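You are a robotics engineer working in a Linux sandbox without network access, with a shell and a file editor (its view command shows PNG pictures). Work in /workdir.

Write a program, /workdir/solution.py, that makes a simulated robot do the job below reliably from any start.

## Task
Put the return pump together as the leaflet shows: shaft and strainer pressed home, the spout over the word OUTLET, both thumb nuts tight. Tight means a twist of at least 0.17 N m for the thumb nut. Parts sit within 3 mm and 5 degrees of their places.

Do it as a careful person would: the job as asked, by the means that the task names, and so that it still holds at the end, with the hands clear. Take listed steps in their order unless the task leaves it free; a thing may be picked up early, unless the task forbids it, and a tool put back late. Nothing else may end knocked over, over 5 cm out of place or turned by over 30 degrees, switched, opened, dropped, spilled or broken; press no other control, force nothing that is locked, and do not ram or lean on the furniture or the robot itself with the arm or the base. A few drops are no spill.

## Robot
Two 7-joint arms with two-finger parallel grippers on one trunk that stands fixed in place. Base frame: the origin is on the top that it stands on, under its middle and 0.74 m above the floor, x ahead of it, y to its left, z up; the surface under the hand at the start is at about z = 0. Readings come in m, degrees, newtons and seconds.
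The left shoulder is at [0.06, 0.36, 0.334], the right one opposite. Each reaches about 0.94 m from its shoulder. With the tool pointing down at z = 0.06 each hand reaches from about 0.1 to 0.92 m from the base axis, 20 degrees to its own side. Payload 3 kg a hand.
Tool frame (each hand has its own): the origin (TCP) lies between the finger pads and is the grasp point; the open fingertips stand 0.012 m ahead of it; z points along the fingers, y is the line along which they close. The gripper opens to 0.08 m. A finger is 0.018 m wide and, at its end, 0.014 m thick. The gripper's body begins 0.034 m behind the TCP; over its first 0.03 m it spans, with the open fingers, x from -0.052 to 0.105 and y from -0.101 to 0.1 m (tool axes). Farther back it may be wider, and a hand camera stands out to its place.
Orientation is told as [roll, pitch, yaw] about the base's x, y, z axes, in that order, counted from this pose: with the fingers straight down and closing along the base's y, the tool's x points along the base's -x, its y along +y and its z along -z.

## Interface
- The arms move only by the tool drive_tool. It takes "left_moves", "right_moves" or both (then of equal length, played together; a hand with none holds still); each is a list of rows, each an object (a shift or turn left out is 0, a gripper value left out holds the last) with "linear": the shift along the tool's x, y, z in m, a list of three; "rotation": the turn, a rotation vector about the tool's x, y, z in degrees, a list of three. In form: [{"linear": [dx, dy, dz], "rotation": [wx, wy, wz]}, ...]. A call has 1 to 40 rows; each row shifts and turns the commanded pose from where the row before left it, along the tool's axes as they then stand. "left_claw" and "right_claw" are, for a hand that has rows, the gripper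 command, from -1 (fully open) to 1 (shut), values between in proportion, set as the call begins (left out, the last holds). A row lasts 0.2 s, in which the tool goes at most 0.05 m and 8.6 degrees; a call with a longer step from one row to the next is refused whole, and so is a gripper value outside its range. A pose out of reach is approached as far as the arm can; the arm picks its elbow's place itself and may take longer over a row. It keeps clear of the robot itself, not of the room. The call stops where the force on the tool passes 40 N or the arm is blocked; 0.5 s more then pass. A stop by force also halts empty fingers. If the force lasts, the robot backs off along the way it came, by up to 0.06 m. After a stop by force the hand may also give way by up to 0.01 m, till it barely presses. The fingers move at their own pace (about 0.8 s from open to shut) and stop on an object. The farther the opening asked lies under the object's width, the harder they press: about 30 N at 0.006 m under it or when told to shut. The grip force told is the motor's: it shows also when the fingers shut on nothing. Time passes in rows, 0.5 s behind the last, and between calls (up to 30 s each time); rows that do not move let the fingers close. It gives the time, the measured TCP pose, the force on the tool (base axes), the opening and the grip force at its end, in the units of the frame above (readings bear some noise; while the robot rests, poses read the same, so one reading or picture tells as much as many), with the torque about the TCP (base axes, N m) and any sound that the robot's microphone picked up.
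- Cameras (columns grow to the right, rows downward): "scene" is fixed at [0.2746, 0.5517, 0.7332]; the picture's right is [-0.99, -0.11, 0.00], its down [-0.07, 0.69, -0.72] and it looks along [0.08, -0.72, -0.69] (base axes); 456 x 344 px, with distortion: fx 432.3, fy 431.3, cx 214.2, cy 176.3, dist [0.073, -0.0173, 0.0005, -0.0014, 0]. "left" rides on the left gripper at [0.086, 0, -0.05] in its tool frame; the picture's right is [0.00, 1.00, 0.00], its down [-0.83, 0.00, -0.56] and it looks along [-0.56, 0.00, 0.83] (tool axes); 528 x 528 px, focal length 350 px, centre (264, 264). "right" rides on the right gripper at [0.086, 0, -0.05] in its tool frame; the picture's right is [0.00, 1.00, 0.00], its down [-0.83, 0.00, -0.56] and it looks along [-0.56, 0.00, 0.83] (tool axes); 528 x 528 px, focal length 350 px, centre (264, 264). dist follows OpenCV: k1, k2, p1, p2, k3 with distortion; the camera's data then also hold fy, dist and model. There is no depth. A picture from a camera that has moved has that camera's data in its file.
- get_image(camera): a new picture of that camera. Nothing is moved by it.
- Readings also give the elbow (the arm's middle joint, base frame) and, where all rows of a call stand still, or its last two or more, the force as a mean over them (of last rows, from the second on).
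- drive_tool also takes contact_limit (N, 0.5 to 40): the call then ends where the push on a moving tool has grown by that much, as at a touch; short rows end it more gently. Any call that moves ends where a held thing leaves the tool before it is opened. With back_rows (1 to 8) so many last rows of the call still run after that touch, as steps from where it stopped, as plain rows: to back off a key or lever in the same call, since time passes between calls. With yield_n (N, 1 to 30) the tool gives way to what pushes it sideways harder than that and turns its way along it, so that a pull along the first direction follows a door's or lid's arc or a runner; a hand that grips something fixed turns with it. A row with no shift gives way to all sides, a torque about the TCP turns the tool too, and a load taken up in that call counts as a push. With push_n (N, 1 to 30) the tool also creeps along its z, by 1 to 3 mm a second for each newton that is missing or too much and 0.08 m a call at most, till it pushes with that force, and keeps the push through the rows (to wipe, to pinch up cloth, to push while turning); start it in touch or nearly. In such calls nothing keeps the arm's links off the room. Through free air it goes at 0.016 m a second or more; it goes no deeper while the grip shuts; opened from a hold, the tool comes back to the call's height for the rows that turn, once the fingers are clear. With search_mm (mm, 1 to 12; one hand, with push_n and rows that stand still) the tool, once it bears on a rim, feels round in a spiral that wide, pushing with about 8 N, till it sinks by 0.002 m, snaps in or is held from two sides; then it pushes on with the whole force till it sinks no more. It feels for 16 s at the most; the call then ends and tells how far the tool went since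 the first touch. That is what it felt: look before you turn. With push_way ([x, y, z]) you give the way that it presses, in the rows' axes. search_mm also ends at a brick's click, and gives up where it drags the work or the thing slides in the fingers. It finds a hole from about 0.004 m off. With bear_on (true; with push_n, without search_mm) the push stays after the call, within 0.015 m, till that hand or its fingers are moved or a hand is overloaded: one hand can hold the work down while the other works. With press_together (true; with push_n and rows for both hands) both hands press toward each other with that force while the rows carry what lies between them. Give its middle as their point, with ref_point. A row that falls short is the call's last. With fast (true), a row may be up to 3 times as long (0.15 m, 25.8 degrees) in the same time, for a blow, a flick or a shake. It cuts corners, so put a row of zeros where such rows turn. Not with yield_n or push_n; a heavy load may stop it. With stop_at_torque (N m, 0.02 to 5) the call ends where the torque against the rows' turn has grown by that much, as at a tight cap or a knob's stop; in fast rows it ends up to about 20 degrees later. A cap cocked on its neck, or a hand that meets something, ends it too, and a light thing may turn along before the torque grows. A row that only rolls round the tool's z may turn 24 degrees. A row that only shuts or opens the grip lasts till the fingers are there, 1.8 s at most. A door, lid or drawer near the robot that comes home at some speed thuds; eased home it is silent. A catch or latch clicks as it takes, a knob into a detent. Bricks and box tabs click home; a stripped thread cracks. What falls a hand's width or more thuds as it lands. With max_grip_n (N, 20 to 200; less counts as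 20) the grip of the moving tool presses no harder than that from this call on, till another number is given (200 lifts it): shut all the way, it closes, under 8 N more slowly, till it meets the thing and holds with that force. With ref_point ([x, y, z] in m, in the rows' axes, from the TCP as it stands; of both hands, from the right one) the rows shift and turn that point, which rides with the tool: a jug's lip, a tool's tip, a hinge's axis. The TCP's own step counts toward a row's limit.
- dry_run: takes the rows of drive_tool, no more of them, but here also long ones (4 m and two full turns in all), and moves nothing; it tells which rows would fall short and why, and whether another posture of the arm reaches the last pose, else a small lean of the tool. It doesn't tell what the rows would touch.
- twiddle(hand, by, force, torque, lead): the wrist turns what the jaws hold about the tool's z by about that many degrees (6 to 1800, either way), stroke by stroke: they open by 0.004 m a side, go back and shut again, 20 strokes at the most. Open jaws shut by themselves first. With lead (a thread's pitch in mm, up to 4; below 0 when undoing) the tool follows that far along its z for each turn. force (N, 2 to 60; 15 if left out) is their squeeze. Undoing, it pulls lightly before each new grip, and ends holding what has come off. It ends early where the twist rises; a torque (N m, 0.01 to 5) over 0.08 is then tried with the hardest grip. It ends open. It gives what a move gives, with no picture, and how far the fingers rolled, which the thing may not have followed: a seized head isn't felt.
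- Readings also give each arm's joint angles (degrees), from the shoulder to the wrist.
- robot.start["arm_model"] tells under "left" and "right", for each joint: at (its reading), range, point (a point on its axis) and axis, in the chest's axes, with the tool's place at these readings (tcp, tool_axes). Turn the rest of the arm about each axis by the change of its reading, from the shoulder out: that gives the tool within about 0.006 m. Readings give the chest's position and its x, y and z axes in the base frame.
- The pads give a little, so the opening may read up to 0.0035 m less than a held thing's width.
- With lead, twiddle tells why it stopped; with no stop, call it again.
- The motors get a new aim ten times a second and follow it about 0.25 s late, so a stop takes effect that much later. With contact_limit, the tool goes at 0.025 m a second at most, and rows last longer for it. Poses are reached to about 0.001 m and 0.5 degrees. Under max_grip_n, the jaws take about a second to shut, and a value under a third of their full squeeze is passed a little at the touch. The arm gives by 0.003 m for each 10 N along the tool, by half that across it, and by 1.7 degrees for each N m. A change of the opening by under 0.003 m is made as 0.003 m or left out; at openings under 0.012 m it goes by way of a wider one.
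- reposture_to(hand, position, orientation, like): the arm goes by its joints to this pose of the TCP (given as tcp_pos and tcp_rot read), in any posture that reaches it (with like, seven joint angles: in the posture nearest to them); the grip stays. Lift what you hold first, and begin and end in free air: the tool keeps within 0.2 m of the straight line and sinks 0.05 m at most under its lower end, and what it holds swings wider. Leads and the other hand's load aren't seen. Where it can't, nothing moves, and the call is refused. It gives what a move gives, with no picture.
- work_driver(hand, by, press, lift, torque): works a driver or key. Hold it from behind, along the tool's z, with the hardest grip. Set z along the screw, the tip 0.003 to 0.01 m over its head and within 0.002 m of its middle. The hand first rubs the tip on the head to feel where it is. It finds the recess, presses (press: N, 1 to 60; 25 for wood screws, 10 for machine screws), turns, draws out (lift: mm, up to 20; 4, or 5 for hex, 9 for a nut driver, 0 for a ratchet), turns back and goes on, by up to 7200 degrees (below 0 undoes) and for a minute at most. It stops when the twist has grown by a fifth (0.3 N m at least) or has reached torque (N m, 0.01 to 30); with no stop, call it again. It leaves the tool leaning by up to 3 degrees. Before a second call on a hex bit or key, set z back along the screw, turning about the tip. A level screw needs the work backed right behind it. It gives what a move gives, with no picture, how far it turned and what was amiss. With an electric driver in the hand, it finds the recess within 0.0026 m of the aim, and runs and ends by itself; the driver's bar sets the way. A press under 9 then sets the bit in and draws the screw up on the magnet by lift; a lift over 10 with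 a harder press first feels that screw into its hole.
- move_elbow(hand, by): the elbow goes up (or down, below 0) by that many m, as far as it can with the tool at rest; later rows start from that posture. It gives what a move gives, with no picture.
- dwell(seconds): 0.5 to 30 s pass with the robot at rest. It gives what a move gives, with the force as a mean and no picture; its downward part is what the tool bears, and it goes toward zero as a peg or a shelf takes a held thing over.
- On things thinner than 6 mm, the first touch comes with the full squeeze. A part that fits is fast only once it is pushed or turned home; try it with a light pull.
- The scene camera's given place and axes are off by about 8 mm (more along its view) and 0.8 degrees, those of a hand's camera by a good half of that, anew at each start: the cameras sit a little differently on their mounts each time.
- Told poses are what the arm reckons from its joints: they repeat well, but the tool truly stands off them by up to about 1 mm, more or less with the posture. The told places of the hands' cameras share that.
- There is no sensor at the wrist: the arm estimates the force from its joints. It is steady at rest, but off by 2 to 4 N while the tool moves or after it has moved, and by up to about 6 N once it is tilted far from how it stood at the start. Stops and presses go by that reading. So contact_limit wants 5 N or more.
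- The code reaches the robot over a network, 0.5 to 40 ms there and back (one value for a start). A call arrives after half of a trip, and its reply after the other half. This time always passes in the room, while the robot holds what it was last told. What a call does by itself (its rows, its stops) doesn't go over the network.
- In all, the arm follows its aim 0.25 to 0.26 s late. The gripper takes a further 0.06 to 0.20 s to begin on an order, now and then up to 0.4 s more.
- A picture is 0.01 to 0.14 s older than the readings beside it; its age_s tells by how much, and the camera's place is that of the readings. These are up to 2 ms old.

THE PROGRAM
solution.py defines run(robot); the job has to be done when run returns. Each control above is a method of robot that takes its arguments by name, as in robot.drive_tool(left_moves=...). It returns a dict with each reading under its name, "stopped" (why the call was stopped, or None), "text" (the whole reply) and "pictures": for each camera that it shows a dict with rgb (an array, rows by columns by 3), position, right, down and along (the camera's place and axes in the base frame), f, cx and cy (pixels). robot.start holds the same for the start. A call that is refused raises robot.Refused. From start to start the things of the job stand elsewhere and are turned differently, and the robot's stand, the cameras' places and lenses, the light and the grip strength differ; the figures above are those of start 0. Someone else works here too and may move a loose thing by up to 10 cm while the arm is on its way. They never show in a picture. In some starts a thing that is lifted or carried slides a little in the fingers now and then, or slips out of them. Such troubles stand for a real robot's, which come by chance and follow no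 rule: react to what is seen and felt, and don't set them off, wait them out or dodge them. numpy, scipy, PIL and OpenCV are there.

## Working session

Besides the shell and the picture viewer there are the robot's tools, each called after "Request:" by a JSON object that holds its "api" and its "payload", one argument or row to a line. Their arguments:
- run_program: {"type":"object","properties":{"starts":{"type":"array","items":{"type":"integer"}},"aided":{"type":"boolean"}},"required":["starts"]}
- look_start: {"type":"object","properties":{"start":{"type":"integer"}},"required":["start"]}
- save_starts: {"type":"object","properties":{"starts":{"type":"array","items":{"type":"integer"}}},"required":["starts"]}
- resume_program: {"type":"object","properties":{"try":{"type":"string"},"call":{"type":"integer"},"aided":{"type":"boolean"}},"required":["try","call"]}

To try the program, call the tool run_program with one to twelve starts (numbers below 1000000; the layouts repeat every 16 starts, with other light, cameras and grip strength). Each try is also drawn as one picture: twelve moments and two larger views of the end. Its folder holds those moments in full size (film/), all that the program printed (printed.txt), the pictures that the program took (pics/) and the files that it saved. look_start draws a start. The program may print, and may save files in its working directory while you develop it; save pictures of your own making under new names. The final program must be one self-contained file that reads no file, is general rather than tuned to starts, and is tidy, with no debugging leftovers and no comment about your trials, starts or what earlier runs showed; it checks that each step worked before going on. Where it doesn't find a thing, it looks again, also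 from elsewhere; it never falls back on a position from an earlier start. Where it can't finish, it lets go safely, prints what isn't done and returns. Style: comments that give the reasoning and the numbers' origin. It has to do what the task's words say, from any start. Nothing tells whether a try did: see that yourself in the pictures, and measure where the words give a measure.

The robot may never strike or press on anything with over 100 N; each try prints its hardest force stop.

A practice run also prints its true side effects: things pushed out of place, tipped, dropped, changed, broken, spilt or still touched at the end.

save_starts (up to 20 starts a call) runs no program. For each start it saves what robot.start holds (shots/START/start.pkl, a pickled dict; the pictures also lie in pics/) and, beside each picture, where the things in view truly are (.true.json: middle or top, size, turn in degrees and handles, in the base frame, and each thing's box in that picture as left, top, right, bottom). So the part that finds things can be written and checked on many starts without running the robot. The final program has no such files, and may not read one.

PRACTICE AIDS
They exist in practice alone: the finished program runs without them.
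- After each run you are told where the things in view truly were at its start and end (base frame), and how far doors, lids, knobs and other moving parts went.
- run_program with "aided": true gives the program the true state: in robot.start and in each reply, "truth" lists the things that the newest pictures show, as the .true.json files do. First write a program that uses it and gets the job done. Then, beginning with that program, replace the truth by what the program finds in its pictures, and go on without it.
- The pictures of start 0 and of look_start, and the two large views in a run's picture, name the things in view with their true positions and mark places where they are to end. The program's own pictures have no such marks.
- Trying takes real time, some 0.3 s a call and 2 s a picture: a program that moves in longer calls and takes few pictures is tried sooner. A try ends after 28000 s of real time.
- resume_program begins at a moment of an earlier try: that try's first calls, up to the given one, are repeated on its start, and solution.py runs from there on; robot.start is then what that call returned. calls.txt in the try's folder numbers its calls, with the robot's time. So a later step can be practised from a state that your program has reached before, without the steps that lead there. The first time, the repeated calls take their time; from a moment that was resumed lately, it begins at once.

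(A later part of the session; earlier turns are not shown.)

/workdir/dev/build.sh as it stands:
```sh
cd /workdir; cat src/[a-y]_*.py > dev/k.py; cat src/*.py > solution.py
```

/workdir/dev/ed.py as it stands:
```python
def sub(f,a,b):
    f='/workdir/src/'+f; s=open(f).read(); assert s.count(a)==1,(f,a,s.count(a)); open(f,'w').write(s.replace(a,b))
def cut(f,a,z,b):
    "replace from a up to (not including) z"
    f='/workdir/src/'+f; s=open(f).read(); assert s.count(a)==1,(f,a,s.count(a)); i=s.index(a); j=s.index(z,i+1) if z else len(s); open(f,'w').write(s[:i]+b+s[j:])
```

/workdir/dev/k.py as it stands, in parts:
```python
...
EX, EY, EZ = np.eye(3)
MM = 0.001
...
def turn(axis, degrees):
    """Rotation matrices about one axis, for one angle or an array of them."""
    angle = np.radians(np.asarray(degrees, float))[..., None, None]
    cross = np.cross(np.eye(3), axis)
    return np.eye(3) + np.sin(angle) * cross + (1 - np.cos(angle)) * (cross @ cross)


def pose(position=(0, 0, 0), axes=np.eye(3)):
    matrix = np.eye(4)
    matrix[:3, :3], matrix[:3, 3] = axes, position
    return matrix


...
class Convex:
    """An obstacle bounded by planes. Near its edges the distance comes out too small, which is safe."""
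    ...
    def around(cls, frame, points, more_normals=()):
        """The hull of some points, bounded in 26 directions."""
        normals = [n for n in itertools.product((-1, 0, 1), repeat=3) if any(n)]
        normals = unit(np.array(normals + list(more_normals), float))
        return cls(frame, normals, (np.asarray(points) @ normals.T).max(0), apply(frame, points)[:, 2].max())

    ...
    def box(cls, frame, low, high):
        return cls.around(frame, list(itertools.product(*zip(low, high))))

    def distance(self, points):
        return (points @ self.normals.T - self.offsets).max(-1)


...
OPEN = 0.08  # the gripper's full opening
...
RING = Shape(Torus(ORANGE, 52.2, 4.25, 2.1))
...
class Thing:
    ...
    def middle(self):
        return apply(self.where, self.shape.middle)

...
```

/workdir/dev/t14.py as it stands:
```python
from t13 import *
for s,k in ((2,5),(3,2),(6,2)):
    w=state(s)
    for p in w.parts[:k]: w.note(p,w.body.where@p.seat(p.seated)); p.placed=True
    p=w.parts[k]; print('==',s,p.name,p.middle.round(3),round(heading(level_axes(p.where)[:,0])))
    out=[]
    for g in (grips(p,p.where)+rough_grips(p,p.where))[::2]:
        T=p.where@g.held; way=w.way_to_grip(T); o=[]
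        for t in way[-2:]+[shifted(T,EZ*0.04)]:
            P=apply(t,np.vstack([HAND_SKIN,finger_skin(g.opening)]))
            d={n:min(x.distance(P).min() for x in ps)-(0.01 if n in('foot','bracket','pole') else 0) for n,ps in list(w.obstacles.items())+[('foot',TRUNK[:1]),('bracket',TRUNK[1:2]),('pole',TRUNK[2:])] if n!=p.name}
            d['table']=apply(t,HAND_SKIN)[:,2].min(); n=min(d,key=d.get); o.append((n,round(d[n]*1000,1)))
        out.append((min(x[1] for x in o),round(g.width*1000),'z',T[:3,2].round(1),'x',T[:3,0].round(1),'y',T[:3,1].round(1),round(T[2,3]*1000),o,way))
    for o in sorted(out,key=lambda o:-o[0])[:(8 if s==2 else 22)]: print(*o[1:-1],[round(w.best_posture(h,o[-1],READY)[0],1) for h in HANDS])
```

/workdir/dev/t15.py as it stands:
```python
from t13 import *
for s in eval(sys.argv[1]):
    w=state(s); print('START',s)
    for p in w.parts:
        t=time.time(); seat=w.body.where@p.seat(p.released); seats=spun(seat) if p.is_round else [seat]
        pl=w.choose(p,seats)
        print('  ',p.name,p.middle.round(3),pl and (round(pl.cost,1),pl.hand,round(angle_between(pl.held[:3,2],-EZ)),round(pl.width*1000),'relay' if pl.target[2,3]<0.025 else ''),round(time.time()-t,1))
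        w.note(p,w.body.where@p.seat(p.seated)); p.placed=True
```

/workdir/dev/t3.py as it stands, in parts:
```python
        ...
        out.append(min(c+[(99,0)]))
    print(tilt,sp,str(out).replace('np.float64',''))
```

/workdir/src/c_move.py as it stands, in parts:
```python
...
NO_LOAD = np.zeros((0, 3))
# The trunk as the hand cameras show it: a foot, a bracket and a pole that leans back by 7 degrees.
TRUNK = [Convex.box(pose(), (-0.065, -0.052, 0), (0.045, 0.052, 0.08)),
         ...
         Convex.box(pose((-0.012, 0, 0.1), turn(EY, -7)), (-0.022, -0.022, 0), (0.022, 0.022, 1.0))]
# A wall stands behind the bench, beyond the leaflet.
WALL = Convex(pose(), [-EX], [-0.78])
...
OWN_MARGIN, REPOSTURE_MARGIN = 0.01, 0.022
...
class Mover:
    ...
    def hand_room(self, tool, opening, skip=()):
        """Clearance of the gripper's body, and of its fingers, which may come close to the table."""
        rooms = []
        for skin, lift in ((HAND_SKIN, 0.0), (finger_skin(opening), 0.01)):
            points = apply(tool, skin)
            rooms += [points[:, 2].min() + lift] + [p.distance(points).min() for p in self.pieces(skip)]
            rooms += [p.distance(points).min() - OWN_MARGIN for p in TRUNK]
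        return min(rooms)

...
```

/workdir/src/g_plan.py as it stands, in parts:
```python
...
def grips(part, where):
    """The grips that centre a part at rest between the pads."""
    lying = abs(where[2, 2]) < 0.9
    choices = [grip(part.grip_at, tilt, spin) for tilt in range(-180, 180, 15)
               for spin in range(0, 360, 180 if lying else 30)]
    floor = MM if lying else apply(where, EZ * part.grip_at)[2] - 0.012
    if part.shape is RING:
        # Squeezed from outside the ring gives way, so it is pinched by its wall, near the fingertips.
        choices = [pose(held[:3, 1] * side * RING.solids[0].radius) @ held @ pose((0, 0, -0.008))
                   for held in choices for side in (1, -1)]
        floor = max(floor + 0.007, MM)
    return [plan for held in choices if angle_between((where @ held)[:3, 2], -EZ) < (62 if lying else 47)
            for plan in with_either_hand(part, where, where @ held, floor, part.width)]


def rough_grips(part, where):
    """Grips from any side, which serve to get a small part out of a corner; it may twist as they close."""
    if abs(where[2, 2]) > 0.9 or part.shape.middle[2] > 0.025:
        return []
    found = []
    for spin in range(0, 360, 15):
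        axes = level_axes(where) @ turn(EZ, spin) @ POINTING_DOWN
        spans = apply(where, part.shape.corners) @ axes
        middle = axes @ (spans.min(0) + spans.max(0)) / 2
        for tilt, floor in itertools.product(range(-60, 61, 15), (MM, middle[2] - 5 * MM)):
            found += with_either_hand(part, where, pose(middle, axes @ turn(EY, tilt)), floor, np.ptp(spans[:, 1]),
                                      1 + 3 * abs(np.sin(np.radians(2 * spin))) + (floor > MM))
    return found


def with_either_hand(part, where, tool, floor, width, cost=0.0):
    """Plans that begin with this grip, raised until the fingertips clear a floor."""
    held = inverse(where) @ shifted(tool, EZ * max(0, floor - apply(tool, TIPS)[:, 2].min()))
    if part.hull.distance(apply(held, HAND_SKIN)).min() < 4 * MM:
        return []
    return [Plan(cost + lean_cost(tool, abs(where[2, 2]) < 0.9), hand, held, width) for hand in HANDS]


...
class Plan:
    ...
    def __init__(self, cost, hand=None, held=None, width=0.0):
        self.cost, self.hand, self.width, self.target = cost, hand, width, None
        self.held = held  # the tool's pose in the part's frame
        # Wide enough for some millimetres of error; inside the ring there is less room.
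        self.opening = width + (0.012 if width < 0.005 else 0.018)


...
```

View /workdir/pics/m.png

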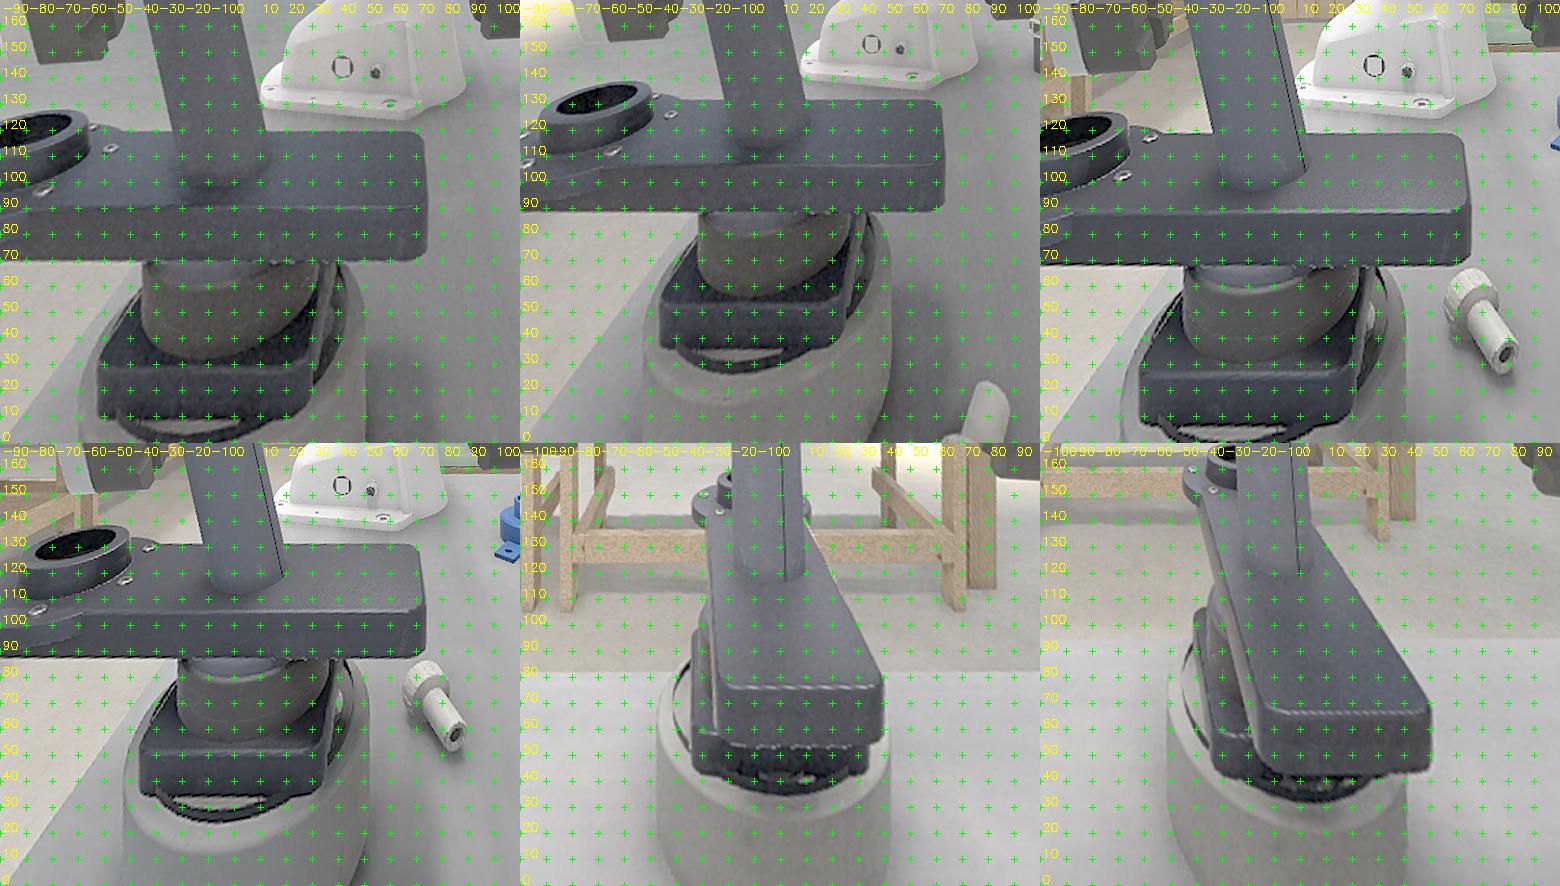

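```bash
cd /workdir/dev && python - <<'E'
from ed import *
cut('c_move.py','# The trunk as','# A wall stands','''# The trunk as the hand cameras show it: a round foot, a bracket and a pole that leans back by 7 degrees.
TRUNK = [Convex.around(pose(), [turn(EZ, yaw) @ (radius, 0, z) for yaw in range(0, 360, 45)
                                for radius, z in ((0.049, 0), (0.049, 0.055), (0.04, 0.09))]),
         Convex.box(pose(), (-0.135, -0.026, 0.088), (0.072, 0.026, 0.108)),
         Convex.box(pose((-0.012, 0, 0.1), turn(EY, -7)), (-0.022, -0.022, 0), (0.022, 0.022, 1.0))]
''')
sub('c_move.py','rooms += [p.distance(points).min() - OWN_MARGIN for p in TRUNK]','rooms += [p.distance(points).min() - 4 * MM for p in TRUNK]')
sub('g_plan.py','''        choices = [pose(held[:3, 1] * side * RING.solids[0].radius) @ held @ pose((0, 0, -0.008))
                   for held in choices for side in (1, -1)]
''','''        # Leaning outwards, the inner finger also clears the holder's rails.
        choices = [pose(held[:3, 1] * side * RING.solids[0].radius) @ held @ pose(axes=turn(EX, side * roll))
                   @ pose((0, 0, -0.008 - roll / 15 * MM)) for held in choices for side in (1, -1) for roll in (0, 15)]
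''')
E
sh build.sh; cd /workdir/dev; python t14.py | sed 's/np.float64//g' | cut -c1-200 | awk '/==/{n=0} n++<9'; python t15.py "[2,3,5,6]" | sed 's/np.float64//g' | grep -E "START|ring|nut|strainer"
```

```text
== 2 second thumb nut [ 0.084 -0.038  0.012] -116
38 z [-0.3  0.8 -0.5] x [-0.2  0.5  0.9] y [ 0.9  0.3 -0. ] 21 [('table', (24.1)), ('table', (-5.9)), ('foot', (-3.7))] [inf, inf]
40 z [-0.5  0.7 -0.5] x [-0.3  0.4  0.9] y [ 0.8  0.6 -0. ] 21 [('table', (24.1)), ('table', (-5.9)), ('foot', (6.5))] [(2.9), (4.2)]
39 z [-0.7  0.6 -0.5] x [-0.4  0.3  0.9] y [ 0.7  0.8 -0. ] 21 [('table', (24.1)), ('table', (-5.9)), ('foot', (17.2))] [(2.9), (4.4)]
36 z [-0.8  0.4 -0.5] x [-0.5  0.2  0.9] y [ 0.4  0.9 -0. ] 21 [('table', (24.1)), ('table', (-5.9)), ('bracket', (15.1))] [(2.9), (2.9)]
39 z [-0.9  0.2 -0.5] x [-0.5  0.1  0.9] y [ 0.2  1.  -0. ] 21 [('table', (24.1)), ('bracket', (-6.0)), ('bracket', (10.8))] [(2.9), (2.9)]
40 z [-0.9 -0.1 -0.5] x [-0.5 -0.   0.9] y [-0.1  1.  -0. ] 21 [('table', (24.1)), ('bracket', (-6.1)), ('foot', (5.0))] [(2.9), (2.9)]
39 z [-0.4  0.3 -0.9] x [ 0.7 -0.6 -0.5] y [-0.7 -0.8  0. ] 22 [('bracket', (21.6)), ('bracket', (-6.5)), ('bracket', (-1.8))] [(0.9), (2.4)]
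39 z [-0.4  0.3 -0.9] x [ 0.7 -0.6 -0.5] y [-0.7 -0.8  0. ] 16 [('bracket', (17.9)), ('table', (-6.9)), ('bracket', (-4.9))] [(1.4), (2.6)]
== 3 seal ring [0.152 0.472 0.021] -116
5 z [ 0.4 -0.2 -0.9] x [-0.8  0.4 -0.5] y [ 0.4  0.9 -0. ] 31 [('holder', (49.0)), ('holder', (6.0)), ('holder', (37.0))] [inf, inf]
5 z [ 0.4 -0.2 -0.9] x [-0.8  0.4 -0.5] y [ 0.4  0.9 -0. ] 31 [('holder', (49.0)), ('holder', (6.0)), ('holder', (37.0))] [inf, inf]
5 z [-0.4  0.2 -0.9] x [ 0.8 -0.4 -0.5] y [-0.4 -0.9  0. ] 31 [('holder', (49.0)), ('holder', (6.0)), ('holder', (37.0))] [inf, inf]
5 z [-0.4  0.2 -0.9] x [ 0.8 -0.4 -0.5] y [-0.4 -0.9  0. ] 31 [('holder', (49.0)), ('holder', (6.0)), ('holder', (37.0))] [inf, inf]
5 z [-0.4  0.2 -0.9] x [-0.8  0.4  0.5] y [ 0.4  0.9 -0. ] 31 [('holder', (49.0)), ('holder', (6.0)), ('holder', (37.0))] [inf, inf]
5 z [-0.4  0.2 -0.9] x [-0.8  0.4  0.5] y [ 0.4  0.9 -0. ] 31 [('holder', (49.0)), ('holder', (6.0)), ('holder', (37.0))] [inf, inf]
5 z [ 0.4 -0.2 -0.9] x [ 0.8 -0.4  0.5] y [-0.4 -0.9  0. ] 31 [('holder', (49.0)), ('holder', (6.0)), ('holder', (37.0))] [inf, inf]
5 z [ 0.4 -0.2 -0.9] x [ 0.8 -0.4  0.5] y [-0.4 -0.9  0. ] 31 [('holder', (49.0)), ('holder', (6.0)), ('holder', (37.0))] [inf, inf]
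== 6 seal ring [0.109 0.509 0.02 ] -74
5 z [ 0.5  0.1 -0.9] x [-0.8 -0.2 -0.5] y [-0.3  1.   0. ] 30 [('holder', (49.0)), ('holder', (6.0)), ('holder', (37.0))] [inf, inf]
5 z [ 0.5  0.1 -0.9] x [-0.8 -0.2 -0.5] y [-0.3  1.   0. ] 30 [('holder', (49.0)), ('holder', (6.0)), ('holder', (37.0))] [inf, inf]
5 z [-0.5 -0.1 -0.9] x [ 0.8  0.2 -0.5] y [ 0.3 -1.  -0. ] 30 [('holder', (49.0)), ('holder', (6.0)), ('holder', (37.0))] [inf, inf]
5 z [-0.5 -0.1 -0.9] x [ 0.8  0.2 -0.5] y [ 0.3 -1.  -0. ] 30 [('holder', (49.0)), ('holder', (6.0)), ('holder', (37.0))] [inf, inf]
5 z [-0.5 -0.1 -0.9] x [-0.8 -0.2  0.5] y [-0.3  1.   0. ] 30 [('holder', (49.0)), ('holder', (6.0)), ('holder', (37.0))] [inf, inf]
5 z [-0.5 -0.1 -0.9] x [-0.8 -0.2  0.5] y [-0.3  1.   0. ] 30 [('holder', (49.0)), ('holder', (6.0)), ('holder', (37.0))] [inf, inf]
5 z [ 0.5  0.1 -0.9] x [0.8 0.2 0.5] y [ 0.3 -1.  -0. ] 30 [('holder', (49.0)), ('holder', (6.0)), ('holder', (37.0))] [inf, inf]
5 z [ 0.5  0.1 -0.9] x [0.8 0.2 0.5] y [ 0.3 -1.  -0. ] 30 [('holder', (49.0)), ('holder', (6.0)), ('holder', (37.0))] [inf, inf]
START 2
   seal ring [0.353 0.368 0.021] ((2.9), 'right', 0, 5, '') 7.2
   first thumb nut [ 0.24  -0.003  0.012] ((3.5), 'left', 60, 25, '') 0.4
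   second thumb nut [ 0.084 -0.038  0.012] None 8.3
   strainer [ 0.373 -0.022  0.018] ((2.5), 'right', 60, 36, '') 0.5
START 3
   seal ring [0.152 0.472 0.021] ((6.3), 'left', 47, 5, '') 16.0
   first thumb nut [ 0.369 -0.192  0.011] ((3.8), 'left', 60, 25, '') 0.6
   second thumb nut [ 0.269 -0.143  0.013] ((2.7), 'left', 60, 25, '') 0.2
   strainer [ 0.19  -0.25   0.018] ((3.0), 'left', 45, 36, '') 0.5
START 5
   seal ring [0.216 0.32  0.02 ] ((3.3), 'right', 15, 5, '') 6.6
   first thumb nut [0.169 0.039 0.012] ((8.0), 'right', 90, 34, 'relay') 9.1
   second thumb nut [ 0.361 -0.229  0.013] ((2.5), 'right', 60, 25, '') 0.3
   strainer [ 0.283 -0.266  0.018] ((2.8), 'left', 60, 36, '') 0.5
START 6
   seal ring [0.109 0.509 0.02 ] ((5.0), 'left', 47, 5, '') 3.5
   first thumb nut [0.369 0.276 0.012] ((3.0), 'right', 90, 36, 'relay') 5.6
   second thumb nut [0.34  0.104 0.013] ((1.1), 'right', 90, 25, 'relay') 2.1
   strainer [ 0.111 -0.053  0.017] ((3.9), 'left', 120, 35, 'relay') 9.3
```

```bash
cd /workdir/dev && python - <<'E'
from ed import *
cut('g_plan.py','        for tilt, floor in itertools.product(range(-60','    return found','''        # Beyond these leans the camera, or the gripper's back, meets the bench.
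        for tilt, floor, aside in itertools.product((-50, -25, 0, 25, 50), (MM, middle[2] - 5 * MM), (0, 0.01, -0.01)):
            cost = 1 + 3 * abs(np.sin(np.radians(2 * spin))) + (floor > MM) + 200 * abs(aside)
            found += with_either_hand(part, where, pose(middle + axes[:, 1] * aside, axes @ turn(EY, tilt)), floor,
                                      np.ptp(spans[:, 1]) + 2 * abs(aside), cost)
''')
sub('g_plan.py','self.opening = width + (0.012 if width < 0.005 else 0.018)','self.opening = min(OPEN, width + (0.012 if width < 0.005 else 0.018))')
E
sh build.sh; cd /workdir/dev; python t14.py | sed 's/np.float64//g' | cut -c1-200 | head -9; python t15.py "[2,5]" | sed 's/np.float64//g' | grep -E "START|nut|strainer"
```

```text
== 2 second thumb nut [ 0.084 -0.038  0.012] -116
60 z [-0.8 -0.1 -0.6] x [-0.6 -0.   0.8] y [-0.1  1.  -0. ] 16 [('bracket', (33.3)), ('bracket', (-2.2)), ('foot', (4.9))] [(0.7), (0.7)]
60 z [-0.8 -0.1 -0.6] x [-0.6 -0.   0.8] y [-0.1  1.  -0. ] 22 [('bracket', (36.7)), ('bracket', (-2.2)), ('foot', (4.9))] [(0.3), (0.3)]
58 z [-0.7 -0.3 -0.6] x [-0.6 -0.2  0.8] y [-0.3  0.9 -0. ] 16 [('bracket', (32.0)), ('foot', (-3.8)), ('bracket', (-6.7))] [(0.9), (0.7)]
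58 z [-0.7 -0.3 -0.6] x [-0.6 -0.2  0.8] y [-0.3  0.9 -0. ] 22 [('bracket', (28.8)), ('foot', (-3.8)), ('bracket', (-6.7))] [(0.5), (0.3)]
40 z [-0.2  0.3 -0.9] x [ 0.5 -0.7 -0.4] y [-0.8 -0.6  0. ] 16 [('bracket', (10.7)), ('bracket', (-7.1)), ('bracket', (-7.7))] [(2.4), (3.6)]
60 z [-0.2  0.3 -0.9] x [ 0.5 -0.7 -0.4] y [-0.8 -0.6  0. ] 16 [('bracket', (10.3)), ('bracket', (-6.8)), ('bracket', (-7.7))] [(3.1), (4.0)]
39 z [-0.3  0.3 -0.9] x [ 0.7 -0.6 -0.4] y [-0.7 -0.8  0. ] 16 [('bracket', (11.0)), ('bracket', (-6.8)), ('bracket', (-7.7))] [(2.1), (3.3)]
59 z [-0.3  0.3 -0.9] x [ 0.7 -0.6 -0.4] y [-0.7 -0.8  0. ] 16 [('bracket', (10.6)), ('bracket', (-6.8)), ('bracket', (-7.7))] [(2.9), (3.6)]
START 2
   first thumb nut [ 0.24  -0.003  0.012] ((3.5), 'left', 60, 25, '') 0.5
   second thumb nut [ 0.084 -0.038  0.012] ((10.6), 'right', 113, 60, 'relay') 12.0
   strainer [ 0.373 -0.022  0.018] ((2.5), 'right', 60, 36, '') 0.5
START 5
   first thumb nut [0.169 0.039 0.012] ((8.0), 'right', 90, 34, 'relay') 11.9
   second thumb nut [ 0.361 -0.229  0.013] ((2.5), 'right', 60, 25, '') 0.3
   strainer [ 0.283 -0.266  0.018] ((2.8), 'left', 60, 36, '') 0.5
```

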